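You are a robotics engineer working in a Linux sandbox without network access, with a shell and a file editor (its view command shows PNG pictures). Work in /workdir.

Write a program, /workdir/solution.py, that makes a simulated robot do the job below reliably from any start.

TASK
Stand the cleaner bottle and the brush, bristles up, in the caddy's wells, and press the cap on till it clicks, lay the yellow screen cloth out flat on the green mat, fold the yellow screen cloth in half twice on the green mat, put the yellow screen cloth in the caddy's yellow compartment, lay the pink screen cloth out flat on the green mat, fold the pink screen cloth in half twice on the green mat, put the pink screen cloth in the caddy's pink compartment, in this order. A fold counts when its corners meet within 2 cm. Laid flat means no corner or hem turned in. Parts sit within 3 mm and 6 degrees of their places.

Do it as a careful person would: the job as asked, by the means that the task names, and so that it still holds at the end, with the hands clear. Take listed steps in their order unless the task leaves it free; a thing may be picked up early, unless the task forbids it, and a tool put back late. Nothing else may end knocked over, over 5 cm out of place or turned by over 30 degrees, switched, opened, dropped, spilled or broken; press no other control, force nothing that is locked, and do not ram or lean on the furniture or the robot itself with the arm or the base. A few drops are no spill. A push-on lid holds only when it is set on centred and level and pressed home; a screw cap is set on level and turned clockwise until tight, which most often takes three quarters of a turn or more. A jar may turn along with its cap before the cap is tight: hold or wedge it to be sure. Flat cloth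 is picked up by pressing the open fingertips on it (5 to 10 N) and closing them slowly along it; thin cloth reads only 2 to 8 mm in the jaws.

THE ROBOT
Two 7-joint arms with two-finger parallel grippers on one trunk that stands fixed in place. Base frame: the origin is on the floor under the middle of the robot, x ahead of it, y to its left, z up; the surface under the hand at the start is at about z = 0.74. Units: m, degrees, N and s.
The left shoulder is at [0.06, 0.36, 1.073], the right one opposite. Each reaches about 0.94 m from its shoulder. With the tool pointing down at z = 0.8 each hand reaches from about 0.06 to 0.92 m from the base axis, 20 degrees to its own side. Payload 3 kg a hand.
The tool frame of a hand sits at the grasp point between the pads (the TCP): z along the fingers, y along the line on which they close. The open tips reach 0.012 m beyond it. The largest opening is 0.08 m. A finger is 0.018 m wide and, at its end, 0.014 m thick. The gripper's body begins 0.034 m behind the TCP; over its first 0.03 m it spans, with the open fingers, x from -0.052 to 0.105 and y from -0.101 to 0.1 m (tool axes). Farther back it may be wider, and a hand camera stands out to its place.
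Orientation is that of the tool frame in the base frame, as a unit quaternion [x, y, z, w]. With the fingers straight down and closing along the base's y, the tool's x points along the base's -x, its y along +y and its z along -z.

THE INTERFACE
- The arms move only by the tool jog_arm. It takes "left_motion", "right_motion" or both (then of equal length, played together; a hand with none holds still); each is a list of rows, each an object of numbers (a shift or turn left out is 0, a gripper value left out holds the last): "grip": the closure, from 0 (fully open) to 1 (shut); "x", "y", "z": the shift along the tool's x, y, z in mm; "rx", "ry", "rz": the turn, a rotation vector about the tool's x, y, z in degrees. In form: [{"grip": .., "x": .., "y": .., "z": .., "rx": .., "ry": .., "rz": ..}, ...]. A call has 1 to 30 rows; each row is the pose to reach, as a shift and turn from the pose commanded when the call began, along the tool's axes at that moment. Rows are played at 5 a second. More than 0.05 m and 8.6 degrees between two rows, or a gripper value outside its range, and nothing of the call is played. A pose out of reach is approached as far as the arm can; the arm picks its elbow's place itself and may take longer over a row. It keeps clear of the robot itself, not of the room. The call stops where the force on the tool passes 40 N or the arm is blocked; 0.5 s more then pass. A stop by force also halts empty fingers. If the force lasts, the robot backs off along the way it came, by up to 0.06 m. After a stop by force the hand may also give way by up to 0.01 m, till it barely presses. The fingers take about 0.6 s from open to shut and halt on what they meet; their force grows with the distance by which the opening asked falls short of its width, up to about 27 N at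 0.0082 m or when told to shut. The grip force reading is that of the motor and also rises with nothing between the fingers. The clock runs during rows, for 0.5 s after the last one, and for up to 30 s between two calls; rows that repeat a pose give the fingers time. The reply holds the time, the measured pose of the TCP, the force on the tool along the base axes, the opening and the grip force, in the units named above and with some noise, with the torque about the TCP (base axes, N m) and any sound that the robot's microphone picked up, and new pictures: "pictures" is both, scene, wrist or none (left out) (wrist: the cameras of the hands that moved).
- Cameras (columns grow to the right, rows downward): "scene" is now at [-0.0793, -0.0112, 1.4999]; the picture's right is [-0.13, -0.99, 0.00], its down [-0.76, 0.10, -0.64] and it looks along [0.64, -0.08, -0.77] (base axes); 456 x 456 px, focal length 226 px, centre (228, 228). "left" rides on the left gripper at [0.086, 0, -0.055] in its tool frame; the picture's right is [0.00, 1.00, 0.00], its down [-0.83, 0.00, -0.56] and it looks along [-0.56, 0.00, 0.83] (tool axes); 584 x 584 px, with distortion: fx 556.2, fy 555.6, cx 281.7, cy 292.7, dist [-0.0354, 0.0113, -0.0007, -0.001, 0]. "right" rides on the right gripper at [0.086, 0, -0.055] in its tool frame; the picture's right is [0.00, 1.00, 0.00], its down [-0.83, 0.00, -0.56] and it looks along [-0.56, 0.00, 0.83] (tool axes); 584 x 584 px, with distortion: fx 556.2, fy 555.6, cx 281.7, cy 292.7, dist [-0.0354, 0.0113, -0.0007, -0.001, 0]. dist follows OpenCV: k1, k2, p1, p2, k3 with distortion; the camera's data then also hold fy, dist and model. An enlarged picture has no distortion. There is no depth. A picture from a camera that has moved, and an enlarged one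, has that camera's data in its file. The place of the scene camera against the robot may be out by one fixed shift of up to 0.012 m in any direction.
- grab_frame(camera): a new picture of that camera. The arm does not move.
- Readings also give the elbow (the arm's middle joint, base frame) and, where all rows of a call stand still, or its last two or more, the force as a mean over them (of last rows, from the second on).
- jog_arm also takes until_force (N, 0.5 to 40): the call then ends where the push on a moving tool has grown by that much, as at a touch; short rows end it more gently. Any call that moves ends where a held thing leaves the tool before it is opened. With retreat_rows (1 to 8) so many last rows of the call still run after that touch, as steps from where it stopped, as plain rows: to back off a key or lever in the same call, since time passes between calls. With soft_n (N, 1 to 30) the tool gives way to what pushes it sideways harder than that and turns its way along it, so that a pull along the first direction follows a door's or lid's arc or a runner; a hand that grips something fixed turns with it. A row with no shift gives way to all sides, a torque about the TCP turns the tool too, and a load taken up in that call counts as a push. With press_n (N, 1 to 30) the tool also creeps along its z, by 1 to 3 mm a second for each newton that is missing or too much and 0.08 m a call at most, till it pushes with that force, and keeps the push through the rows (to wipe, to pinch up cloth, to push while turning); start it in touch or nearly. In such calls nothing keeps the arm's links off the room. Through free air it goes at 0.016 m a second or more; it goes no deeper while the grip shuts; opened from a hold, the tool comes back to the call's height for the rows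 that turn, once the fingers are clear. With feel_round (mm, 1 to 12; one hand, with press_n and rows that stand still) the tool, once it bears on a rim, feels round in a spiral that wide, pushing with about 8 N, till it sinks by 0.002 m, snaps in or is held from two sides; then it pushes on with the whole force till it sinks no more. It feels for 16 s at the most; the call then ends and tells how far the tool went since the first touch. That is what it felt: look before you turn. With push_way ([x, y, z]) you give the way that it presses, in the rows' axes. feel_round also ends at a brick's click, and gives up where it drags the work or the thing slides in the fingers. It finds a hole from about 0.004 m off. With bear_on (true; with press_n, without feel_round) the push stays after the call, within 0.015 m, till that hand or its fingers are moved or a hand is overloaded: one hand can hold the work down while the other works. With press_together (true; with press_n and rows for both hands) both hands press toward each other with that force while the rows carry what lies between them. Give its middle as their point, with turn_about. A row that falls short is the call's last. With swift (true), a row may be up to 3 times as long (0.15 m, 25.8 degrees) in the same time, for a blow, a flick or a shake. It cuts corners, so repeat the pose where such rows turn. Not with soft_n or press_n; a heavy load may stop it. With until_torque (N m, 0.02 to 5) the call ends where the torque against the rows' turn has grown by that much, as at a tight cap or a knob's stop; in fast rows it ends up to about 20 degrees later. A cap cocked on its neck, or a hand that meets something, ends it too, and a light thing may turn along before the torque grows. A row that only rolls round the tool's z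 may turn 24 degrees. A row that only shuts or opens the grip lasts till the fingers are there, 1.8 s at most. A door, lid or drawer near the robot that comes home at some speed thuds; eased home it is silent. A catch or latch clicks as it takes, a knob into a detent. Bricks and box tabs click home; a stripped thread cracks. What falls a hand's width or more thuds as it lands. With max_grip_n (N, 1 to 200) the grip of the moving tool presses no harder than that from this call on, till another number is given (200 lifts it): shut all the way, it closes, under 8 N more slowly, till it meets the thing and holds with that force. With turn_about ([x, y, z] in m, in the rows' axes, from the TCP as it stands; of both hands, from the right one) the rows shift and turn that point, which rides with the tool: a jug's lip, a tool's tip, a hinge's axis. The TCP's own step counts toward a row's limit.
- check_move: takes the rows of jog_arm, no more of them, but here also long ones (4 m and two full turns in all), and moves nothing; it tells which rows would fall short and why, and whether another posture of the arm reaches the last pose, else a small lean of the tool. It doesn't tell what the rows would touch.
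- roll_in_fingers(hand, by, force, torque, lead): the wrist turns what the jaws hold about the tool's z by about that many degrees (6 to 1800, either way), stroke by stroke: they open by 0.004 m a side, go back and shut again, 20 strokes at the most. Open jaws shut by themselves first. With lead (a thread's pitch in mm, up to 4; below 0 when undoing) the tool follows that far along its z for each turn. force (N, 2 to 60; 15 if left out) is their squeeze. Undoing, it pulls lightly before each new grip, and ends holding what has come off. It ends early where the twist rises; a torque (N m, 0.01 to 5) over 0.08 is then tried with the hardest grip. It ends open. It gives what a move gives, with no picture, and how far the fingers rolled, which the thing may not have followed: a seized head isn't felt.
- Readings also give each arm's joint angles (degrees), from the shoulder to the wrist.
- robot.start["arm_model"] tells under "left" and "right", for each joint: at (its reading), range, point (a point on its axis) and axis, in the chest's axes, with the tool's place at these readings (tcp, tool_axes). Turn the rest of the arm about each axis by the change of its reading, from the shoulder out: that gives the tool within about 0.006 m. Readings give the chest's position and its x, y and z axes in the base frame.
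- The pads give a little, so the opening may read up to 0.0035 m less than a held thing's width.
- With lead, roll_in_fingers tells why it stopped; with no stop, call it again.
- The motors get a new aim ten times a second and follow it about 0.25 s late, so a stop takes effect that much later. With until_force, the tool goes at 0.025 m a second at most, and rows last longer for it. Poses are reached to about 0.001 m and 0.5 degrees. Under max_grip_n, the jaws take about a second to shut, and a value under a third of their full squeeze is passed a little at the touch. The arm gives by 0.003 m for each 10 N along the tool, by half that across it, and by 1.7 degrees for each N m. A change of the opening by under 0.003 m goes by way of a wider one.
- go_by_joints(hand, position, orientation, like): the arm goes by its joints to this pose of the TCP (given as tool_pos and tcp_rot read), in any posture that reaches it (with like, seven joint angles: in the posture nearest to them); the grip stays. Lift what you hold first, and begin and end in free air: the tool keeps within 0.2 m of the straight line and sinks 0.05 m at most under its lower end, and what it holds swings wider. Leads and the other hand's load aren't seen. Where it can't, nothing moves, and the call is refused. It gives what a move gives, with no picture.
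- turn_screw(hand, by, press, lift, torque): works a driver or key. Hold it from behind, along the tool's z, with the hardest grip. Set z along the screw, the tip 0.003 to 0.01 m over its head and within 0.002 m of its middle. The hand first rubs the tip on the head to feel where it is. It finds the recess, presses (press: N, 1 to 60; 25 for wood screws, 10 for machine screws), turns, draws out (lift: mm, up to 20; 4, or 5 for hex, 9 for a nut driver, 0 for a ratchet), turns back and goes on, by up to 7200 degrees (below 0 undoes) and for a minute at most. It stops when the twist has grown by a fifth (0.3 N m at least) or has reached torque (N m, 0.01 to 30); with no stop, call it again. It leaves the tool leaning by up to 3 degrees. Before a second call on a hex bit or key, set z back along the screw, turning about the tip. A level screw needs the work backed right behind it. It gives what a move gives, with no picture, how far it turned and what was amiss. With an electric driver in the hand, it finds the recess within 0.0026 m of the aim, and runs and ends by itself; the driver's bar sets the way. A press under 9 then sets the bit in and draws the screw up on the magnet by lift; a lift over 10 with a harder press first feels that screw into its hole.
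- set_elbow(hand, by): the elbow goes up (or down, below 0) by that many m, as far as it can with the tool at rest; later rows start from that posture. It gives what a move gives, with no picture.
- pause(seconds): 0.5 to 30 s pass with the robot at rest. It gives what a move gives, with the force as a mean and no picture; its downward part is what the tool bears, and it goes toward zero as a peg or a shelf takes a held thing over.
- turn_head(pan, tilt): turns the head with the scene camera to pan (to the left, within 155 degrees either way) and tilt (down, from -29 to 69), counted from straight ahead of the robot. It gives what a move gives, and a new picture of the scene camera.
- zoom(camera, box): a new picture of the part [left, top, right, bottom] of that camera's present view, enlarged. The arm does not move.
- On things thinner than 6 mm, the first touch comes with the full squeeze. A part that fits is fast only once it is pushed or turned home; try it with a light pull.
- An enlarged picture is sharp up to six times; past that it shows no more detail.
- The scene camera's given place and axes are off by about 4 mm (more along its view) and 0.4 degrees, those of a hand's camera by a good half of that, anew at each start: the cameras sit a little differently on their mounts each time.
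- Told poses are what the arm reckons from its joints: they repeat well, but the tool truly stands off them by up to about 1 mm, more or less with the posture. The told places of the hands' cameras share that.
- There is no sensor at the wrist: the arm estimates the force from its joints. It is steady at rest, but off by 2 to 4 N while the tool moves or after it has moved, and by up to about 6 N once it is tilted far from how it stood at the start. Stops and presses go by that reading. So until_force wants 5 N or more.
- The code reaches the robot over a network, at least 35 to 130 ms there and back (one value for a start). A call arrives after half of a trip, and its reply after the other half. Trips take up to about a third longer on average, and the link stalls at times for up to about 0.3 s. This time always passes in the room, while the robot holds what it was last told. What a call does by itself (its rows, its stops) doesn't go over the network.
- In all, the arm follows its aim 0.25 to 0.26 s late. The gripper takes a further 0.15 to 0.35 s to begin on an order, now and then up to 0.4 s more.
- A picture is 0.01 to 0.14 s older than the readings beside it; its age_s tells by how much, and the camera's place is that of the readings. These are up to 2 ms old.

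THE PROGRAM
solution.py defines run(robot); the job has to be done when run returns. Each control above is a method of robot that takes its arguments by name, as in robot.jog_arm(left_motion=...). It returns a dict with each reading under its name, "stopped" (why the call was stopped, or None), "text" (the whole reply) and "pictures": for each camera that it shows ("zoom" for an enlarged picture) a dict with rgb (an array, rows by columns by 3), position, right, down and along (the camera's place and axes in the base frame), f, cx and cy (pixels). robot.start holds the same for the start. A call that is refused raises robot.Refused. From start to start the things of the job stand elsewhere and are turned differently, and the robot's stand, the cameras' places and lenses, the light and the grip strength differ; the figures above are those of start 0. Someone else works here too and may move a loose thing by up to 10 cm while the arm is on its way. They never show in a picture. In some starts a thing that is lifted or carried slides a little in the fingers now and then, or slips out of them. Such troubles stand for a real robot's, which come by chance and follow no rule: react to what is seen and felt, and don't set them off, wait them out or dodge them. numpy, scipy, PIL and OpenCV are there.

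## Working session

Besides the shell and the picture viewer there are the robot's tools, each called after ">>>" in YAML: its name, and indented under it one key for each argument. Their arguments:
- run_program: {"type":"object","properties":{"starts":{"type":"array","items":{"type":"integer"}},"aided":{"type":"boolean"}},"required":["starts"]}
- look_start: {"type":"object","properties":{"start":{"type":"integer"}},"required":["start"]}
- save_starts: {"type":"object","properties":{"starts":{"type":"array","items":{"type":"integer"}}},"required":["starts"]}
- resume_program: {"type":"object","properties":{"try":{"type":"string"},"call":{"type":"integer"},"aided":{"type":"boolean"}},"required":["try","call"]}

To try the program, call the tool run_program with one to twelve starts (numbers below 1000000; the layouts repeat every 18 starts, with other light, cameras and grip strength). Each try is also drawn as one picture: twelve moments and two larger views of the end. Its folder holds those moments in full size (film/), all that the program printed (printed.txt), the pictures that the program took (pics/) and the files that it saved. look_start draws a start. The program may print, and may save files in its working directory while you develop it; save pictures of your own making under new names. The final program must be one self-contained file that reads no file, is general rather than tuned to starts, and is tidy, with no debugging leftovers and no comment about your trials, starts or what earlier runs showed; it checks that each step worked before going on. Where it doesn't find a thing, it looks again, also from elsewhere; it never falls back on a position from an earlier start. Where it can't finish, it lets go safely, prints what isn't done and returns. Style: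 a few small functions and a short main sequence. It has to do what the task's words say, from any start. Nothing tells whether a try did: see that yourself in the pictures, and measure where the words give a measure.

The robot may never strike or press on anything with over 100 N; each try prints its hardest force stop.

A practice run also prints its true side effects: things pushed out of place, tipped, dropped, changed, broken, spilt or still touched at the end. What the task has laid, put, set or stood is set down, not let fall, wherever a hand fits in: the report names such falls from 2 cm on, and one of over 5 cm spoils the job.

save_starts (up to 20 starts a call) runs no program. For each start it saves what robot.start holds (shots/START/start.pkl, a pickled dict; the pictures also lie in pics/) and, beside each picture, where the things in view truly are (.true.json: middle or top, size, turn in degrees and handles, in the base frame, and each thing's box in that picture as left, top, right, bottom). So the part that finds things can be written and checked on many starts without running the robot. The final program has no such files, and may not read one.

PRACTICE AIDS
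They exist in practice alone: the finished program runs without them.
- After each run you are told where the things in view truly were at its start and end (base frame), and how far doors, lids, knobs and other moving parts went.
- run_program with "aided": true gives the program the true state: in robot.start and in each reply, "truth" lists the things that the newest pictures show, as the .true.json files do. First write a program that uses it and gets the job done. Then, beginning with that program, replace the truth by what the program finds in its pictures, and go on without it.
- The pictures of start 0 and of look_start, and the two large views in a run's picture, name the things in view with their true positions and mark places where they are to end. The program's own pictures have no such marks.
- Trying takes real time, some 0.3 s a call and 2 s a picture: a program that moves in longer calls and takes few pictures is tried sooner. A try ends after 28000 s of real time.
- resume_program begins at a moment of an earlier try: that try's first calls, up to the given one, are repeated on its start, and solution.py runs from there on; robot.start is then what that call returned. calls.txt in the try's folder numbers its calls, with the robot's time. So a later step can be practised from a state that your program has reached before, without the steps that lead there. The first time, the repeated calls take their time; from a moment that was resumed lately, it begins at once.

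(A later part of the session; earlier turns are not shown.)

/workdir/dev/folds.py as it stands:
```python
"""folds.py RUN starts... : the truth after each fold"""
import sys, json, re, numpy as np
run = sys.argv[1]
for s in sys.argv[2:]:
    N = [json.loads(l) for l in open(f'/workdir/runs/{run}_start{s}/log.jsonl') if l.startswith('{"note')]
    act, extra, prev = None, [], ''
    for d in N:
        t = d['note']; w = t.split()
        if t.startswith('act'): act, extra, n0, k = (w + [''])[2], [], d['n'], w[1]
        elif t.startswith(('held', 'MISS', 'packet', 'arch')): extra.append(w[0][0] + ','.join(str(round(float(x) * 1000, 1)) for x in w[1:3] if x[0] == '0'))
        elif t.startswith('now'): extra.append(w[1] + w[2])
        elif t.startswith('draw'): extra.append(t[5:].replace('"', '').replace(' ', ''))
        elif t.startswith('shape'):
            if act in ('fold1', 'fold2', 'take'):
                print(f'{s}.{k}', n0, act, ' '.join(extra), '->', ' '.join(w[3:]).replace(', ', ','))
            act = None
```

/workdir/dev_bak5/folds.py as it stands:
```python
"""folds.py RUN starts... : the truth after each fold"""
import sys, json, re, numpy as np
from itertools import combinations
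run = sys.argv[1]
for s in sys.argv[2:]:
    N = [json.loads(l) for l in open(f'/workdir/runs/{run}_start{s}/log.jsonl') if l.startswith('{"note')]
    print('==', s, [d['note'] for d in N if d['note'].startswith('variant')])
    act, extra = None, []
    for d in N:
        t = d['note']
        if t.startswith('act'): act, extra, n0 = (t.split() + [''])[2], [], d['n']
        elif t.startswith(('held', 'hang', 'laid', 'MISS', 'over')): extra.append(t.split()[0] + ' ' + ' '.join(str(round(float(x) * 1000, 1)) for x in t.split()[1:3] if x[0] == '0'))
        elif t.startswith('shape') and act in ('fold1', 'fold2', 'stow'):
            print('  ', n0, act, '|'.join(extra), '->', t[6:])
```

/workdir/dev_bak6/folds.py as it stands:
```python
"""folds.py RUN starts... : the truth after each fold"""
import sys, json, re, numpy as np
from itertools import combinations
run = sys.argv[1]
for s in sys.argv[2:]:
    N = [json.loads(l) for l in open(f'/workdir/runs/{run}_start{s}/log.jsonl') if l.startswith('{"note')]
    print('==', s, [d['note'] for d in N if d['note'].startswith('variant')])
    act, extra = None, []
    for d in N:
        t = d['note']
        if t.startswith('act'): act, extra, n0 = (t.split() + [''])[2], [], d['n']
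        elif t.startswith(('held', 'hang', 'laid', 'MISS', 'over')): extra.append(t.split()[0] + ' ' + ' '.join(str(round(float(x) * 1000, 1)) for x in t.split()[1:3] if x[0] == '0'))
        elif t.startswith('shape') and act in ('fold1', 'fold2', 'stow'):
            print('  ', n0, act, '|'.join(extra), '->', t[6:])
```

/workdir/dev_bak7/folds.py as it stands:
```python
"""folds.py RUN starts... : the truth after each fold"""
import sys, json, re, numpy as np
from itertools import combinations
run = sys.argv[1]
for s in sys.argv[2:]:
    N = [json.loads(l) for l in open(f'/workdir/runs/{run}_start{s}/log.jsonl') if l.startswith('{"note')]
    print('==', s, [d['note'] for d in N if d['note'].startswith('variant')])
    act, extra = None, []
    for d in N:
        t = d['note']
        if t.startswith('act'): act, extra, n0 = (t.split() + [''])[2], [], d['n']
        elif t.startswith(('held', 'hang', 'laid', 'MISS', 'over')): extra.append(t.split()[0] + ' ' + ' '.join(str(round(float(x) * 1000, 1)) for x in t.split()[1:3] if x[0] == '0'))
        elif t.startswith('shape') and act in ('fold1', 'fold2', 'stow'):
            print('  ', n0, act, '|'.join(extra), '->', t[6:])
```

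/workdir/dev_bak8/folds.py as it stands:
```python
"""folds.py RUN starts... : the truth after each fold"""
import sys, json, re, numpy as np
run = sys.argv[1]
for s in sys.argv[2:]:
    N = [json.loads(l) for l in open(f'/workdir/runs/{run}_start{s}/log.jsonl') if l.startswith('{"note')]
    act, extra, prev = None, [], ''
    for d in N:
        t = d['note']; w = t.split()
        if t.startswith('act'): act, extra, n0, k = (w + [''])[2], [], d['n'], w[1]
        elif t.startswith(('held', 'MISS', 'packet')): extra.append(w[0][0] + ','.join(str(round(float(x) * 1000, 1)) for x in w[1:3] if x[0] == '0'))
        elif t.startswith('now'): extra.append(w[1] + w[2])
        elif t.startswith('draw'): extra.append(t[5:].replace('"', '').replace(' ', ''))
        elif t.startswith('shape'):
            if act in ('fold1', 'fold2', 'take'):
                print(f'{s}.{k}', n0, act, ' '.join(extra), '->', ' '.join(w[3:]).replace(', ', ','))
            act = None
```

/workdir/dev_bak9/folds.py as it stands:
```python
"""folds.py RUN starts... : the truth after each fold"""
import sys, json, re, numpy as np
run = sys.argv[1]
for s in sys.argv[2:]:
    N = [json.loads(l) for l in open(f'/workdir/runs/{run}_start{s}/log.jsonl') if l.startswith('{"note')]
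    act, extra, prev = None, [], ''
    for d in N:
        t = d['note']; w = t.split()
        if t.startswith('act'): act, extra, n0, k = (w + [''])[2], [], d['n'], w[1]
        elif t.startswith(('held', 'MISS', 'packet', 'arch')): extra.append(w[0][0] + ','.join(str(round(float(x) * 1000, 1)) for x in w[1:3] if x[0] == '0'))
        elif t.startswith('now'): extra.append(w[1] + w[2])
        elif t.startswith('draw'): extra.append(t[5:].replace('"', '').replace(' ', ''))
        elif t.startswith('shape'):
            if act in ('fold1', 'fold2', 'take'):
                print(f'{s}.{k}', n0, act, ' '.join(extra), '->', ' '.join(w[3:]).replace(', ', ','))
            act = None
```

>>> run_program:
  starts: [84,85,86,87,88,89,90,91,92,93,94,95]
  aided: true

```text
start 84: the program ran to its end; ended at 633 s after 263 calls; force stops 2, the hardest at 40 N; side effects: none; picture: runs/071_start84/film.png
truly, at the start (base frame, m): cleaning caddy middle [0.635, -0.235, 0.758], turned -90.0 degrees; screen cleaner bottle middle [0.585, -0.235, 0.803], turned -90.0 degrees; dusting brush middle [0.685, -0.175, 0.791], turned -90.0 degrees; bottle cap middle [0.49, -0.17, 0.76], turned 90.0 degrees; yellow screen cloth middle [0.538, 0.408, 0.758], its own corners [[0.478, 0.339, 0.741], [0.527, 0.414, 0.741], [0.584, 0.508, 0.741], [0.621, 0.435, 0.753]], 21% lying open; green mat top [0.657, -0.025, 0.74], turned -90.0 degrees; caddy's yellow compartment top [0.538, -0.208, 0.744], turned -90.0 degrees; pink screen cloth middle [0.775, 0.404, 0.761], its own corners [[0.684, 0.355, 0.741], [0.719, 0.463, 0.742], [0.732, 0.504, 0.769], [0.848, 0.328, 0.767]], 27% lying open; caddy's pink compartment top [0.732, -0.208, 0.744], turned -90.0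 degrees; orange t-shirt middle [0.621, -0.496, 0.793], its own corners (two of the hem, then the upper outer ends) [[0.741, -0.476, 0.795], [0.737, -0.541, 0.79], [0.65, -0.567, 0.791], [0.655, -0.425, 0.793]], the middle of its top edge [0.746, -0.497, 0.789], 28% lying open; folded orange t-shirt middle [0.63, -0.503, 0.771], turned -89.0 degrees; folded orange t-shirt middle [0.639, -0.498, 0.75], turned -91.0 degrees
truly, at the end (base frame, m): cleaning caddy middle [0.635, -0.235, 0.758], turned -90.0 degrees; screen cleaner bottle middle [0.555, -0.332, 0.803], turned -92.0 degrees; dusting brush middle [0.665, -0.332, 0.791], turned -29.0 degrees; bottle cap middle [0.555, -0.332, 0.853], turned 150.0 degrees; yellow screen cloth middle [0.581, 0.278, 0.755], its own corners [[0.514, 0.209, 0.748], [0.568, 0.214, 0.741], [0.473, 0.347, 0.747], [0.515, 0.286, 0.741]], 24% lying open; green mat top [0.657, -0.025, 0.74], turned -90.0 degrees; caddy's yellow compartment top [0.538, -0.208, 0.744], turned -90.0 degrees; pink screen cloth middle [0.775, 0.404, 0.761], its own corners [[0.684, 0.355, 0.741], [0.719, 0.463, 0.742], [0.732, 0.504, 0.769], [0.848, 0.328, 0.767]], 27% lying open; caddy's pink compartment top [0.732, -0.208, 0.744], turned -90.0 degrees; orange t-shirt middle [0.621, -0.496, 0.793], its own corners (two of the hem, then the upper outer ends) [[0.741, -0.476, 0.795], [0.737, -0.541, 0.79], [0.65, -0.567, 0.791], [0.655, -0.425, 0.793]], the middle of its top edge [0.746, -0.497, 0.789], 28% lying open; folded orange t-shirt middle [0.63, -0.503, 0.771], turned -89.0 degrees; folded orange t-shirt middle [0.639, -0.498, 0.75], turned -91.0 degrees
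Stopped: time cap. Not done: folding the yellow cloth and putting it away; folding the pink cloth and putting it away

start 85: the program ran to its end; ended at 623 s after 266 calls; force stops 3, the hardest at 40 N; side effects: none; picture: runs/071_start85/film.png
truly, at the start (base frame, m): cleaning caddy middle [0.727, -0.235, 0.758], turned -80.0 degrees; screen cleaner bottle middle [0.678, -0.243, 0.803], turned -80.0 degrees; dusting brush middle [0.766, -0.168, 0.791], turned -80.0 degrees; bottle cap middle [0.573, -0.195, 0.76], turned 100.0 degrees; yellow screen cloth middle [0.588, 0.358, 0.758], its own corners [[0.528, 0.289, 0.741], [0.577, 0.364, 0.741], [0.634, 0.458, 0.741], [0.671, 0.385, 0.753]], 21% lying open; green mat top [0.707, -0.075, 0.74], turned -90.0 degrees; caddy's yellow compartment top [0.627, -0.225, 0.744], turned -80.0 degrees; pink screen cloth middle [0.825, 0.354, 0.761], its own corners [[0.734, 0.305, 0.741], [0.769, 0.413, 0.742], [0.782, 0.454, 0.769], [0.898, 0.278, 0.767]], 27% lying open; caddy's pink compartment top [0.818, -0.192, 0.744], turned -80.0 degrees
truly, at the end (base frame, m): cleaning caddy middle [0.727, -0.235, 0.758], turned -80.0 degrees; screen cleaner bottle middle [0.664, -0.345, 0.803], turned -79.0 degrees; dusting brush middle [0.773, -0.327, 0.791], turned -21.0 degrees; bottle cap middle [0.664, -0.345, 0.853], turned 150.0 degrees; yellow screen cloth middle [0.613, 0.316, 0.754], its own corners [[0.591, 0.383, 0.749], [0.571, 0.303, 0.741], [0.632, 0.156, 0.743], [0.558, 0.278, 0.741]], 34% lying open; green mat top [0.707, -0.075, 0.74], turned -90.0 degrees; caddy's yellow compartment top [0.627, -0.225, 0.744], turned -80.0 degrees; pink screen cloth middle [0.786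, 0.461, 0.763], its own corners [[0.794, 0.391, 0.775], [0.73, 0.48, 0.743], [0.747, 0.503, 0.741], [0.772, 0.376, 0.762]], 15% lying open; caddy's pink compartment top [0.818, -0.192, 0.744], turned -80.0 degrees; orange t-shirt middle [0.671, -0.546, 0.793], its own corners (two of the hem, then the upper outer ends) [[0.791, -0.526, 0.795], [0.787, -0.591, 0.79], [0.7, -0.617, 0.791], [0.705, -0.475, 0.793]], the middle of its top edge [0.796, -0.547, 0.789], 28% lying open; folded orange t-shirt middle [0.68, -0.553, 0.771], turned -89.0 degrees; folded orange t-shirt middle [0.689, -0.548, 0.75], turned -91.0 degrees
Stopped: time cap. Not done: folding the yellow cloth and putting it away; folding the pink cloth and putting it away

start 86: the program ran to its end; ended at 629 s after 236 calls; force stops 2, the hardest at 40 N; side effects: none; picture: runs/071_start86/film.png
truly, at the start (base frame, m): cleaning caddy middle [0.577, -0.256, 0.758], turned -88.0 degrees; screen cleaner bottle middle [0.527, -0.257, 0.803], turned -88.0 degrees; dusting brush middle [0.625, -0.194, 0.791], turned -88.0 degrees; bottle cap middle [0.43, -0.195, 0.76], turned 92.0 degrees; yellow screen cloth middle [0.438, 0.358, 0.758], its own corners [[0.378, 0.289, 0.741], [0.427, 0.364, 0.741], [0.484, 0.458, 0.741], [0.521, 0.385, 0.753]], 21% lying open; green mat top [0.557, -0.075, 0.74], turned -90.0 degrees; caddy's yellow compartment top [0.479, -0.232, 0.744], turned -88.0 degrees; pink screen cloth middle [0.759, 0.355, 0.758], its own corners [[0.66, 0.337, 0.769], [0.723, 0.44, 0.741], [0.754, 0.485, 0.754], [0.854, 0.242, 0.741]], 36% lying open; caddy's pink compartment top [0.673, -0.225, 0.744], turned -88.0 degrees
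truly, at the end (base frame, m): cleaning caddy middle [0.577, -0.256, 0.758], turned -88.0 degrees; screen cleaner bottle middle [0.501, -0.356, 0.803], turned -87.0 degrees; dusting brush middle [0.61, -0.352, 0.791], turned -28.0 degrees; bottle cap middle [0.501, -0.356, 0.853], turned 152.0 degrees; yellow screen cloth middle [0.513, 0.06, 0.741], its own corners [[0.371, 0.214, 0.744], [0.359, -0.079, 0.746], [0.653, -0.093, 0.741], [0.658, 0.19, 0.753]], 100% lying open; green mat top [0.557, -0.075, 0.74], turned -90.0 degrees; caddy's yellow compartment top [0.479, -0.232, 0.744], turned -88.0 degrees; pink screen cloth middle [0.759, 0.355, 0.758], its own corners [[0.66, 0.337, 0.769], [0.723, 0.44, 0.741], [0.754, 0.485, 0.754], [0.854, 0.242, 0.741]], 36% lying open; caddy's pink compartment top [0.673, -0.225, 0.744], turned -88.0 degrees
Stopped: time cap. Not done: folding the yellow cloth and putting it away; folding the pink cloth and putting it away

start 87: the program ran to its end; ended at 621 s after 251 calls; force stops 0; side effects: none; picture: runs/071_start87/film.png
truly, at the start (base frame, m): cleaning caddy middle [0.693, -0.237, 0.758], turned -76.0 degrees; screen cleaner bottle middle [0.645, -0.249, 0.803], turned -76.0 degrees; dusting brush middle [0.727, -0.166, 0.791], turned -76.0 degrees; bottle cap middle [0.537, -0.21, 0.76], turned 104.0 degrees; yellow screen cloth middle [0.538, 0.358, 0.758], its own corners [[0.478, 0.289, 0.741], [0.527, 0.364, 0.741], [0.584, 0.458, 0.741], [0.621, 0.385, 0.753]], 21% lying open; green mat top [0.657, -0.075, 0.74], turned -90.0 degrees; caddy's yellow compartment top [0.593, -0.235, 0.744], turned -76.0 degrees; pink screen cloth middle [0.813, 0.392, 0.758], its own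 corners [[0.737, 0.334, 0.775], [0.748, 0.464, 0.741], [0.778, 0.507, 0.743], [0.87, 0.329, 0.765]], 31% lying open; caddy's pink compartment top [0.781, -0.187, 0.744], turned -76.0 degrees
truly, at the end (base frame, m): cleaning caddy middle [0.692, -0.236, 0.758], turned -76.0 degrees; screen cleaner bottle middle [0.638, -0.35, 0.803], turned -75.0 degrees; bottle cap middle [0.638, -0.35, 0.853], turned 35.0 degrees; yellow screen cloth middle [0.54, 0.404, 0.755], its own corners [[0.428, 0.307, 0.741], [0.548, 0.313, 0.741], [0.55, 0.358, 0.755], [0.558, 0.385, 0.75]], 30% lying open; green mat top [0.657, -0.075, 0.74], turned -90.0 degrees; caddy's yellow compartment top [0.591, -0.234, 0.744], turned -76.0 degrees; pink screen cloth middle [0.813, 0.392, 0.758], its own corners [[0.737, 0.334, 0.775], [0.748, 0.464, 0.741], [0.778, 0.507, 0.743], [0.87, 0.329, 0.765]], 31% lying open; caddy's pink compartment top [0.78, -0.186, 0.744], turned -76.0 degrees; orange t-shirt middle [0.621, -0.546, 0.793], its own corners (two of the hem, then the upper outer ends) [[0.741, -0.526, 0.795], [0.737, -0.591, 0.79], [0.65, -0.617, 0.791], [0.655, -0.475, 0.793]], the middle of its top edge [0.746, -0.547, 0.789], 28% lying open; folded orange t-shirt middle [0.63, -0.553, 0.771], turned -89.0 degrees; folded orange t-shirt middle [0.639, -0.548, 0.75], turned -91.0 degrees
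Stopped: time cap. Not done: folding the yellow cloth and putting it away; folding the pink cloth and putting it away

start 88: the program ran to its end; ended at 622 s after 254 calls; force stops 2, the hardest at 40 N; side effects: none; picture: runs/071_start88/film.png
truly, at the start (base frame, m): cleaning caddy middle [0.58, -0.187, 0.758], turned -83.0 degrees; screen cleaner bottle middle [0.53, -0.192, 0.803], turned -83.0 degrees; dusting brush middle [0.622, -0.121, 0.791], turned -83.0 degrees; bottle cap middle [0.428, -0.139, 0.76], turned 97.0 degrees; yellow screen cloth middle [0.488, 0.408, 0.758], its own corners [[0.428, 0.339, 0.741], [0.477, 0.414, 0.741], [0.534, 0.508, 0.741], [0.571, 0.435, 0.753]], 21% lying open; green mat top [0.607, -0.025, 0.74], turned -90.0 degrees; caddy's yellow compartment top [0.48, -0.171, 0.744], turned -83.0 degrees; pink screen cloth middle [0.767, 0.415, 0.76], its own corners [[0.702, 0.361, 0.782], [0.691, 0.469, 0.761], [0.714, 0.518, 0.741], [0.83, 0.346, 0.758]], 27% lying open; caddy's pink compartment top [0.673, -0.148, 0.744], turned -83.0 degrees
truly, at the end (base frame, m): cleaning caddy middle [0.578, -0.186, 0.758], turned -83.0 degrees; screen cleaner bottle middle [0.51, -0.292, 0.803], turned -82.0 degrees; dusting brush middle [0.619, -0.28, 0.791], turned -23.0 degrees; bottle cap middle [0.51, -0.292, 0.853], turned 146.0 degrees; yellow screen cloth middle [0.461, -0.16, 0.749], its own corners [[0.516, -0.24, 0.747], [0.552, -0.196, 0.747], [0.548, -0.211, 0.747], [0.544, -0.202, 0.745]], 28% lying open; green mat top [0.607, -0.025, 0.74], turned -90.0 degrees; caddy's yellow compartment top [0.479, -0.171, 0.744], turned -83.0 degrees; pink screen cloth middle [0.466, 0.162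, 0.747], its own corners [[0.37, 0.005, 0.741], [0.558, 0.196, 0.745], [0.534, 0.096, 0.741], [0.59, 0.188, 0.741]], 36% lying open; caddy's pink compartment top [0.672, -0.148, 0.744], turned -83.0 degrees
Stopped: time cap. Not done: folding the pink cloth and putting it away

start 89: the program ran to its end; ended at 570 s after 230 calls; force stops 2, the hardest at 40 N; side effects: none; picture: runs/071_start89/film.png
truly, at the start (base frame, m): cleaning caddy middle [0.58, -0.352, 0.758], turned -83.0 degrees; screen cleaner bottle middle [0.53, -0.358, 0.803], turned -83.0 degrees; dusting brush middle [0.623, -0.287, 0.791], turned -83.0 degrees; bottle cap middle [0.429, -0.304, 0.76], turned 97.0 degrees; yellow screen cloth middle [0.439, 0.258, 0.758], its own corners [[0.379, 0.188, 0.741], [0.427, 0.264, 0.741], [0.484, 0.358, 0.741], [0.521, 0.285, 0.753]], 21% lying open; green mat top [0.557, -0.175, 0.74], turned -90.0 degrees; caddy's yellow compartment top [0.481, -0.336, 0.744], turned -83.0 degrees; pink screen cloth middle [0.723, 0.239, 0.758], its own corners [[0.637, 0.207, 0.777], [0.686, 0.326, 0.741], [0.74, 0.366, 0.744], [0.777, 0.154, 0.741]], 32% lying open; caddy's pink compartment top [0.673, -0.314, 0.744], turned -83.0 degrees
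truly, at the end (base frame, m): cleaning caddy middle [0.581, -0.351, 0.758], turned -83.0 degrees; screen cleaner bottle middle [0.513, -0.457, 0.803], turned -83.0 degrees; dusting brush middle [0.622, -0.445, 0.791], turned -22.0 degrees; bottle cap middle [0.513, -0.457, 0.853], turned 146.0 degrees; yellow screen cloth middle [0.462, 0.084, 0.75], its own corners [[0.461, -0.099, 0.774], [0.521, 0.093, 0.741], [0.393, 0.19, 0.741], [0.56, 0.079, 0.746]], 30% lying open; green mat top [0.557, -0.175, 0.74], turned -90.0 degrees; caddy's yellow compartment top [0.482, -0.336, 0.744], turned -83.0 degrees; pink screen cloth middle [0.743, 0.36, 0.764], its own corners [[0.781, 0.329, 0.752], [0.637, 0.391, 0.741], [0.701, 0.407, 0.741], [0.76, 0.305, 0.741]], 19% lying open; caddy's pink compartment top [0.674, -0.313, 0.744], turned -83.0 degrees
Stopped: row 7 steps farther than a row can; nothing moved. Not done: folding the yellow cloth and putting it away; folding the pink cloth and putting it away

start 90: the program ran to its end; ended at 633 s after 266 calls; force stops 0; side effects: none; picture: runs/071_start90/film.png
truly, at the start (base frame, m): cleaning caddy middle [0.689, -0.432, 0.758], turned -89.0 degrees; screen cleaner bottle middle [0.639, -0.433, 0.803], turned -89.0 degrees; dusting brush middle [0.738, -0.372, 0.791], turned -89.0 degrees; bottle cap middle [0.543, -0.369, 0.76], turned 91.0 degrees; yellow screen cloth middle [0.539, 0.208, 0.758], its own corners [[0.478, 0.139, 0.741], [0.527, 0.214, 0.741], [0.584, 0.308, 0.741], [0.621, 0.235, 0.753]], 21% lying open; green mat top [0.657, -0.225, 0.74], turned -90.0 degrees; caddy's yellow compartment top [0.591, -0.407, 0.744], turned -89.0 degrees; pink screen cloth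 middle [0.832, 0.233, 0.762], its own corners [[0.754, 0.172, 0.772], [0.758, 0.3, 0.741], [0.788, 0.345, 0.754], [0.906, 0.177, 0.754]], 26% lying open; caddy's pink compartment top [0.785, -0.404, 0.744], turned -89.0 degrees; orange t-shirt middle [0.621, -0.696, 0.793], its own corners (two of the hem, then the upper outer ends) [[0.741, -0.676, 0.795], [0.738, -0.741, 0.79], [0.65, -0.767, 0.791], [0.655, -0.625, 0.793]], the middle of its top edge [0.746, -0.697, 0.789], 28% lying open; folded orange t-shirt middle [0.63, -0.703, 0.771], turned -89.0 degrees; folded orange t-shirt middle [0.639, -0.698, 0.75], turned -91.0 degrees
truly, at the end (base frame, m): cleaning caddy middle [0.689, -0.432, 0.758], turned -89.0 degrees; screen cleaner bottle middle [0.61, -0.53, 0.803], turned -89.0 degrees; dusting brush middle [0.719, -0.529, 0.791], turned -29.0 degrees; bottle cap middle [0.61, -0.53, 0.853], turned 30.0 degrees; yellow screen cloth middle [0.551, -0.064, 0.753], its own corners [[0.542, -0.191, 0.741], [0.61, -0.011, 0.741], [0.495, 0.08, 0.741], [0.487, -0.168, 0.778]], 34% lying open; green mat top [0.657, -0.225, 0.74], turned -90.0 degrees; caddy's yellow compartment top [0.591, -0.406, 0.744], turned -89.0 degrees; pink screen cloth middle [0.839, 0.238, 0.759], its own corners [[0.752, 0.176, 0.775], [0.758, 0.301, 0.741], [0.799, 0.34, 0.77], [0.903, 0.172, 0.752]], 28% lying open; caddy's pink compartment top [0.785, -0.404, 0.744], turned -89.0 degrees; orange t-shirt middle [0.621, -0.696, 0.793], its own corners (two of the hem, then the upper outer ends) [[0.741, -0.676, 0.795], [0.738, -0.741, 0.79], [0.65, -0.767, 0.791], [0.655, -0.625, 0.793]], the middle of its top edge [0.746, -0.697, 0.789], 28% lying open; folded orange t-shirt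 middle [0.63, -0.703, 0.771], turned -89.0 degrees; folded orange t-shirt middle [0.639, -0.698, 0.75], turned -91.0 degrees
Stopped: time cap. Not done: folding the yellow cloth and putting it away; folding the pink cloth and putting it away

start 91: the program ran to its end; ended at 632 s after 237 calls; force stops 1, the hardest at 48 N; side effects: none; picture: runs/071_start91/film.png
truly, at the start (base frame, m): cleaning caddy middle [0.597, -0.235, 0.758], turned -82.0 degrees; screen cleaner bottle middle [0.547, -0.242, 0.803], turned -82.0 degrees; dusting brush middle [0.638, -0.168, 0.791], turned -82.0 degrees; bottle cap middle [0.444, -0.191, 0.76], turned 98.0 degrees; yellow screen cloth middle [0.438, 0.358, 0.758], its own corners [[0.378, 0.289, 0.741], [0.427, 0.364, 0.741], [0.484, 0.458, 0.741], [0.521, 0.385, 0.753]], 21% lying open; green mat top [0.557, -0.075, 0.74], turned -90.0 degrees; caddy's yellow compartment top [0.497, -0.222, 0.744], turned -82.0 degrees; pink screen cloth middle [0.72, 0.359, 0.76], its own corners [[0.653, 0.307, 0.777], [0.654, 0.413, 0.741], [0.693, 0.491, 0.765], [0.781, 0.287, 0.759]], 30% lying open; caddy's pink compartment top [0.689, -0.194, 0.744], turned -82.0 degrees; orange t-shirt middle [0.521, -0.546, 0.793], its own corners (two of the hem, then the upper outer ends) [[0.641, -0.526, 0.795], [0.637, -0.591, 0.79], [0.55, -0.617, 0.791], [0.555, -0.475, 0.793]], the middle of its top edge [0.646, -0.547, 0.789], 28% lying open
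truly, at the end (base frame, m): cleaning caddy middle [0.597, -0.235, 0.758], turned -82.0 degrees; screen cleaner bottle middle [0.533, -0.343, 0.803], turned -81.0 degrees; dusting brush middle [0.641, -0.327, 0.791], turned -22.0 degrees; bottle cap middle [0.533, -0.343, 0.853], turned 148.0 degrees; yellow screen cloth middle [0.519, 0.225, 0.766], its own corners [[0.516, 0.258, 0.741], [0.494, 0.226, 0.741], [0.474, 0.232, 0.741], [0.558, 0.277, 0.741]], 21% lying open; green mat top [0.557, -0.075, 0.74], turned -90.0 degrees; caddy's yellow compartment top [0.498, -0.222, 0.744], turned -82.0 degrees; pink screen cloth middle [0.681, 0.466, 0.758], its own corners [[0.655, 0.423, 0.752], [0.601, 0.501, 0.741], [0.718, 0.434, 0.741], [0.711, 0.411, 0.741]], 21% lying open; caddy's pink compartment top [0.69, -0.194, 0.744], turned -82.0 degrees
Stopped: time cap. Not done: folding the yellow cloth and putting it away; folding the pink cloth and putting it away

start 92: the program ran to its end; ended at 621 s after 265 calls; force stops 6, the hardest at 40 N; side effects: none; picture: runs/071_start92/film.png
truly, at the start (base frame, m): cleaning caddy middle [0.675, -0.334, 0.758], turned -80.0 degrees; screen cleaner bottle middle [0.626, -0.342, 0.803], turned -80.0 degrees; dusting brush middle [0.714, -0.266, 0.791], turned -80.0 degrees; bottle cap middle [0.521, -0.295, 0.76], turned 100.0 degrees; yellow screen cloth middle [0.539, 0.258, 0.758], its own corners [[0.479, 0.188, 0.741], [0.527, 0.264, 0.741], [0.584, 0.358, 0.741], [0.621, 0.285, 0.753]], 21% lying open; green mat top [0.657, -0.175, 0.74], turned -90.0 degrees; caddy's yellow compartment top [0.575, -0.324, 0.744], turned -80.0 degrees; pink screen cloth middle [0.824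, 0.206, 0.759], its own corners [[0.733, 0.167, 0.765], [0.771, 0.276, 0.741], [0.799, 0.341, 0.743], [0.884, 0.149, 0.741]], 35% lying open; caddy's pink compartment top [0.766, -0.29, 0.744], turned -80.0 degrees; orange t-shirt middle [0.62, -0.647, 0.793], its own corners (two of the hem, then the upper outer ends) [[0.741, -0.626, 0.795], [0.737, -0.691, 0.79], [0.65, -0.718, 0.791], [0.655, -0.575, 0.793]], the middle of its top edge [0.746, -0.647, 0.789], 28% lying open; folded orange t-shirt middle [0.63, -0.653, 0.771], turned -89.0 degrees; folded orange t-shirt middle [0.638, -0.648, 0.75], turned -91.0 degrees
truly, at the end (base frame, m): cleaning caddy middle [0.676, -0.334, 0.758], turned -80.0 degrees; screen cleaner bottle middle [0.614, -0.444, 0.803], turned -79.0 degrees; dusting brush middle [0.722, -0.424, 0.791], turned -10.0 degrees; bottle cap middle [0.614, -0.444, 0.853], turned 150.0 degrees; yellow screen cloth middle [0.574, -0.325, 0.749], its own corners [[0.656, -0.391, 0.745], [0.667, -0.365, 0.748], [0.646, -0.372, 0.751], [0.635, -0.399, 0.745]], 28% lying open; green mat top [0.657, -0.175, 0.74], turned -90.0 degrees; caddy's yellow compartment top [0.575, -0.324, 0.744], turned -80.0 degrees; pink screen cloth middle [0.568, 0.023, 0.744], its own corners [[0.474, 0.053, 0.745], [0.482, 0.05, 0.741], [0.474, 0.053, 0.743], [0.474, 0.048, 0.743]], 26% lying open; caddy's pink compartment top [0.766, -0.29, 0.744], turned -80.0 degrees; orange t-shirt middle [0.62, -0.647, 0.793], its own corners (two of the hem, then the upper outer ends) [[0.741, -0.626, 0.795], [0.737, -0.691, 0.79], [0.65, -0.718, 0.791], [0.655, -0.575, 0.793]], the middle of its top edge [0.746, -0.647, 0.789], 28% lying open; folded orange t-shirt middle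 [0.63, -0.653, 0.771], turned -89.0 degrees; folded orange t-shirt middle [0.638, -0.648, 0.75], turned -91.0 degrees
Stopped: time cap. Not done: folding the pink cloth and putting it away

start 93: the program ran to its end; ended at 622 s after 243 calls; force stops 5, the hardest at 40 N; side effects: none; picture: runs/071_start93/film.png
truly, at the start (base frame, m): cleaning caddy middle [0.591, -0.241, 0.758], turned -90.0 degrees; screen cleaner bottle middle [0.541, -0.241, 0.803], turned -90.0 degrees; dusting brush middle [0.641, -0.181, 0.791], turned -90.0 degrees; bottle cap middle [0.446, -0.176, 0.76], turned 90.0 degrees; yellow screen cloth middle [0.488, 0.358, 0.758], its own corners [[0.428, 0.289, 0.741], [0.477, 0.364, 0.741], [0.534, 0.458, 0.741], [0.571, 0.385, 0.753]], 21% lying open; green mat top [0.607, -0.075, 0.74], turned -90.0 degrees; caddy's yellow compartment top [0.494, -0.214, 0.744], turned -90.0 degrees; pink screen cloth middle [0.725, 0.354, 0.761], its own corners [[0.634, 0.305, 0.741], [0.669, 0.413, 0.742], [0.682, 0.454, 0.769], [0.798, 0.278, 0.767]], 27% lying open; caddy's pink compartment top [0.688, -0.213, 0.744], turned -90.0 degrees; orange t-shirt middle [0.571, -0.546, 0.793], its own corners (two of the hem, then the upper outer ends) [[0.691, -0.526, 0.795], [0.687, -0.591, 0.79], [0.6, -0.617, 0.791], [0.605, -0.475, 0.793]], the middle of its top edge [0.696, -0.547, 0.789], 28% lying open; folded orange t-shirt middle [0.58, -0.553, 0.771], turned -89.0 degrees; folded orange t-shirt middle [0.589, -0.548, 0.75], turned -91.0 degrees
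truly, at the end (base frame, m): cleaning caddy middle [0.591, -0.241, 0.758], turned -90.0 degrees; screen cleaner bottle middle [0.512, -0.338, 0.803], turned -90.0 degrees; dusting brush middle [0.621, -0.338, 0.791], turned -30.0 degrees; bottle cap middle [0.512, -0.338, 0.853], turned 30.0 degrees; yellow screen cloth middle [0.517, 0.074, 0.742], its own corners [[0.373, 0.228, 0.741], [0.669, 0.211, 0.741], [0.656, -0.078, 0.741], [0.38, -0.057, 0.751]], 99% lying open; green mat top [0.607, -0.075, 0.74], turned -90.0 degrees; caddy's yellow compartment top [0.494, -0.214, 0.744], turned -90.0 degrees; pink screen cloth middle [0.715, 0.465, 0.754], its own corners [[0.729, 0.486, 0.742], [0.63, 0.464, 0.741], [0.777, 0.457, 0.742], [0.853, 0.454, 0.744]], 27% lying open; caddy's pink compartment top [0.688, -0.213, 0.744], turned -90.0 degrees; orange t-shirt middle [0.571, -0.546, 0.793], its own corners (two of the hem, then the upper outer ends) [[0.691, -0.526, 0.795], [0.687, -0.591, 0.79], [0.6, -0.617, 0.791], [0.605, -0.475, 0.793]], the middle of its top edge [0.696, -0.547, 0.789], 28% lying open; folded orange t-shirt middle [0.58, -0.553, 0.771], turned -89.0 degrees; folded orange t-shirt middle [0.589, -0.548, 0.75], turned -91.0 degrees
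Stopped: time cap. Not done: folding the yellow cloth and putting it away; folding the pink cloth and putting it away

start 94: the program ran to its end; ended at 633 s after 258 calls; force stops 9, the hardest at 40 N; side effects: none; picture: runs/071_start94/film.png
truly, at the start (base frame, m): cleaning caddy middle [0.638, -0.298, 0.758], turned -96.0 degrees; screen cleaner bottle middle [0.588, -0.292, 0.803], turned -96.0 degrees; dusting brush middle [0.694, -0.244, 0.791], turned -96.0 degrees; bottle cap middle [0.501, -0.217, 0.76], turned 84.0 degrees; yellow screen cloth middle [0.489, 0.308, 0.758], its own corners [[0.429, 0.238, 0.741], [0.477, 0.314, 0.741], [0.534, 0.408, 0.741], [0.571, 0.335, 0.753]], 21% lying open; green mat top [0.607, -0.125, 0.74], turned -90.0 degrees; caddy's yellow compartment top [0.545, -0.26, 0.744], turned -96.0 degrees; pink screen cloth middle [0.725, 0.304, 0.761], its own corners [[0.634, 0.255, 0.741], [0.67, 0.363, 0.742], [0.682, 0.403, 0.769], [0.799, 0.228, 0.767]], 27% lying open; caddy's pink compartment top [0.737, -0.282, 0.744], turned -96.0 degrees
truly, at the end (base frame, m): cleaning caddy middle [0.639, -0.298, 0.758], turned -96.0 degrees; screen cleaner bottle middle [0.549, -0.386, 0.803], turned -97.0 degrees; dusting brush middle [0.658, -0.397, 0.791], turned -46.0 degrees; bottle cap middle [0.549, -0.386, 0.853], turned 34.0 degrees; yellow screen cloth middle [0.493, 0.155, 0.753], its own corners [[0.535, -0.015, 0.743], [0.515, 0.22, 0.761], [0.477, 0.185, 0.76], [0.545, 0.143, 0.747]], 32% lying open; green mat top [0.607, -0.125, 0.74], turned -90.0 degrees; caddy's yellow compartment top [0.545, -0.26, 0.744], turned -96.0 degrees; pink screen cloth middle [0.759, 0.425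, 0.757], its own corners [[0.727, 0.411, 0.755], [0.726, 0.459, 0.741], [0.722, 0.365, 0.749], [0.873, 0.349, 0.741]], 24% lying open; caddy's pink compartment top [0.738, -0.282, 0.744], turned -96.0 degrees; orange t-shirt middle [0.57, -0.597, 0.793], its own corners (two of the hem, then the upper outer ends) [[0.691, -0.576, 0.795], [0.687, -0.641, 0.79], [0.6, -0.668, 0.791], [0.605, -0.525, 0.793]], the middle of its top edge [0.696, -0.597, 0.789], 28% lying open; folded orange t-shirt middle [0.58, -0.603, 0.771], turned -89.0 degrees; folded orange t-shirt middle [0.588, -0.598, 0.75], turned -91.0 degrees
Stopped: time cap. Not done: folding the yellow cloth and putting it away; folding the pink cloth and putting it away

start 95: the program ran to its end; ended at 631 s after 267 calls; force stops 0; side effects: none; picture: runs/071_start95/film.png
truly, at the start (base frame, m): cleaning caddy middle [0.726, -0.244, 0.758], turned -95.0 degrees; screen cleaner bottle middle [0.676, -0.24, 0.803], turned -95.0 degrees; dusting brush middle [0.781, -0.188, 0.791], turned -95.0 degrees; bottle cap middle [0.587, -0.167, 0.76], turned 85.0 degrees; yellow screen cloth middle [0.588, 0.358, 0.758], its own corners [[0.528, 0.289, 0.741], [0.577, 0.364, 0.741], [0.634, 0.458, 0.741], [0.671, 0.385, 0.753]], 21% lying open; green mat top [0.707, -0.075, 0.74], turned -90.0 degrees; caddy's yellow compartment top [0.631, -0.209, 0.744], turned -95.0 degrees; pink screen cloth middle [0.825, 0.354, 0.761], its own corners [[0.734, 0.305, 0.741], [0.769, 0.413, 0.742], [0.782, 0.454, 0.769], [0.898, 0.278, 0.767]], 27% lying open; caddy's pink compartment top [0.825, -0.225, 0.744], turned -95.0 degrees
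truly, at the end (base frame, m): cleaning caddy middle [0.726, -0.244, 0.758], turned -95.0 degrees; screen cleaner bottle middle [0.638, -0.334, 0.803], turned -94.0 degrees; dusting brush middle [0.747, -0.343, 0.791], turned -45.0 degrees; bottle cap middle [0.638, -0.334, 0.853], turned 145.0 degrees; yellow screen cloth middle [0.626, 0.227, 0.753], its own corners [[0.64, 0.135, 0.741], [0.591, 0.162, 0.741], [0.603, 0.143, 0.76], [0.593, 0.307, 0.741]], 27% lying open; green mat top [0.707, -0.075, 0.74], turned -90.0 degrees; caddy's yellow compartment top [0.631, -0.209, 0.744], turned -95.0 degrees; pink screen cloth middle [0.812, 0.459, 0.763], its own corners [[0.815, 0.381, 0.754], [0.744, 0.471, 0.741], [0.77, 0.512, 0.742], [0.756, 0.423, 0.774]], 15% lying open; caddy's pink compartment top [0.825, -0.225, 0.744], turned -95.0 degrees; orange t-shirt middle [0.671, -0.546, 0.793], its own corners (two of the hem, then the upper outer ends) [[0.791, -0.526, 0.795], [0.787, -0.591, 0.79], [0.7, -0.617, 0.791], [0.705, -0.475, 0.793]], the middle of its top edge [0.796, -0.547, 0.789], 28% lying open; folded orange t-shirt middle [0.68, -0.553, 0.771], turned -89.0 degrees; folded orange t-shirt middle [0.689, -0.548, 0.75], turned -91.0 degrees
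Stopped: time cap. Not done: folding the yellow cloth and putting it away; folding the pink cloth and putting it away
```

```bash
cd /workdir; python3 dev/folds.py 071 84 85 86 87 88 89 90 91 92 93 94 95 | sed 's/lift://;s/slot://;s/zip:/z/;s/rel2://;s/op2://' | cut -c1-210
```

```text
84.9 124 fold1 h2.6,2.6 hang297 set297 -> 0.54 [4,5,293,294,296,297] [148,298,152,299] 4
84.10 140 fold2 {0.045,0.009,z1,0.006,0.02} h4.8,4.4 hang25 set14 -> 0.27 [5,5,7,10,12,14] [151,150,148,151] 5
84.11 158 take shut25 p3.3 -> 0.27 [5,10,14,14,18,26] [157,147,146,156] 13
84.12 176 take shut30 p3.7 -> 0.27 [5,11,15,18,22,31] [158,144,146,158] 14
84.13 194 take shut44 p3.3 -> 0.28 [4,11,15,35,40,48] [167,143,146,171] 21
85.8 106 fold1 h2.7,2.7 hang292 set298 -> 0.54 [4,4,291,295,295,298] [150,301,150,300] 5
85.9 121 fold2 {0.045,0.012,z1,0.006,0.035} h4.8,5.4 hang21 set11 -> 0.27 [1,4,5,7,9,10] [157,150,148,152] 6
85.10 141 take shut7 p15.8 -> 0.27 [4,5,5,6,6,9] [156,149,148,153] 7
85.11 159 take shut15 p15.1 -> 0.27 [4,6,7,8,11,15] [158,149,148,154] 9
85.12 177 take shut37 p8.8 -> 0.28 [7,15,17,21,30,36] [155,154,150,161] 6
86.6 91 fold1 h2.7,2.7 hang301 set301 -> 0.52 [8,8,288,292,296,300] [151,299,150,300] 4
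86.7 109 fold2 {0.03,0.009,z0.0,0.012,0.02} M3.1,4.3 -> 0.4 [21,25,185,205,206,225] [150,233,153,229] 11
87.8 104 fold1 h2.6,2.6 hang299 set300 -> 0.52 [1,4,296,297,299,300] [148,297,149,301] 5
87.9 119 fold2 {0.03,0.009,z1,0.012,0.035} h5.8,4.1 hang23 set14 -> 0.27 [3,5,7,9,14,14] [154,151,145,152] 6
87.10 139 take shut14 p11.9 -> 0.27 [5,8,9,9,10,14] [155,147,144,159] 8
87.11 157 take shut14 p13.0 -> 0.28 [5,9,10,10,13,14] [154,147,145,160] 8
87.12 175 take shut28 p4.1 -> 0.28 [4,10,14,17,24,27] [151,148,146,160] 7
88.5 80 fold1 h2.6,2.6 hang300 set299 -> 0.53 [8,9,290,291,298,299] [150,299,152,301] 9
88.6 95 fold2 {0.045,0.009,z1,0.012,0.035} h4.2,4.6 hang35 set17 -> 0.26 [5,7,8,8,9,15] [157,154,146,151] 8
88.7 115 take shut24 p6.6 over69 laid58 -> 0.28 [10,10,16,43,47,57] [145,167,172,152] 27
89.6 88 fold1 h2.7,2.7 hang299 set302 -> 0.53 [4,12,287,291,298,302] [149,298,150,303] 6
89.7 104 fold2 {0.045,0.009,z0.0,0.006,0.035} h4.2,4.9 hang37 set34 -> 0.27 [2,12,13,29,29,31] [162,142,146,159] 6
89.8 122 take shut28 p2.3 -> 0.26 [9,15,18,21,24,28] [163,139,146,157] 11
90.7 96 fold1 h2.5,3.2 hang291 set296 -> 0.52 [4,5,292,293,294,296] [148,299,148,296] 4
90.8 111 fold2 {0.045,0.009,z1,0.012,0.035} h4.8,4.3 hang35 set11 -> 0.26 [5,5,5,6,10,10] [150,152,148,150] 4
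90.9 130 take shut10 p15.6 -> 0.27 [5,6,7,8,9,10] [152,149,147,153] 6
90.10 148 take shut32 p4.2 -> 0.27 [6,9,24,25,28,28] [159,153,142,160] 10
90.11 166 take shut53 p3.3 -> 0.29 [6,26,29,31,48,53] [150,161,148,169] 4
91.18 211 fold1 h2.5,2.5 hang300 set302 -> 0.54 [4,6,292,295,298,301] [150,297,150,305] 5
92.7 94 fold1 h2.7,2.7 hang299 set300 -> 0.54 [3,22,288,290,297,300] [150,298,148,298] 4
92.8 109 fold2 {0.03,0.012,z0.0,0.006,0.02} h4.6,4.6 hang40 set13 -> 0.27 [1,6,7,9,13,13] [154,148,144,152] 4
92.9 129 take shut17 p8.0 over79 laid46 -> 0.28 [22,22,22,28,30,47] [153,170,182,168] 19
92.18 229 fold1 h2.7,2.7 hang298 set298 -> 0.53 [2,4,296,296,298,298] [148,297,148,298] 4
92.19 244 fold2 {0.03,0.009,z0.0,0.006,0.02} h4.9,4.6 hang12 set8 -> 0.26 [2,5,5,8,9,9] [150,148,145,151] 4
93.8 118 fold1 h2.5,2.5 hang297 set296 -> 0.52 [5,5,292,292,296,296] [148,298,150,300] 5
93.9 133 fold2 {0.045,0.012,z0.0,0.006,0.02} h4.0,5.3 hang53 set30 -> 0.27 [7,15,17,21,23,29] [168,147,140,154] 12
94.5 78 fold1 h2.7,3.1 hang295 set297 -> 0.52 [10,11,290,291,292,293] [151,299,150,297] 4
94.6 93 fold2 {0.045,0.009,z0.0,0.012,0.02} h4.1,5.1 hang42 set33 -> 0.26 [4,6,6,29,33,34] [151,153,146,150] 12
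94.7 111 take shut35 p8.8 -> 0.26 [6,8,11,29,29,35] [152,155,146,152] 10
94.8 129 take shut32 p2.0 -> 0.26 [4,17,18,25,30,31] [149,151,145,149] 5
94.9 147 take shut51 p2.7 -> 0.26 [4,28,31,32,44,45] [146,153,145,151] 5
95.5 78 fold1 h2.4,2.6 hang297 set298 -> 0.53 [4,6,294,295,296,297] [151,299,150,297] 4
95.6 93 fold2 {0.03,0.009,z1,0.012,0.035} h5.5,4.1 hang24 set14 -> 0.28 [2,6,7,9,14,14] [158,151,150,152] 7
95.7 111 take shut24 p4.1 -> 0.27 [6,9,13,14,18,22] [152,150,146,158] 8
95.8 129 take shut28 p2.9 -> 0.28 [7,9,15,19,25,28] [152,149,146,159] 8
95.9 147 take shut41 p3.4 -> 0.27 [8,9,17,38,39,39] [152,148,146,161] 8
```

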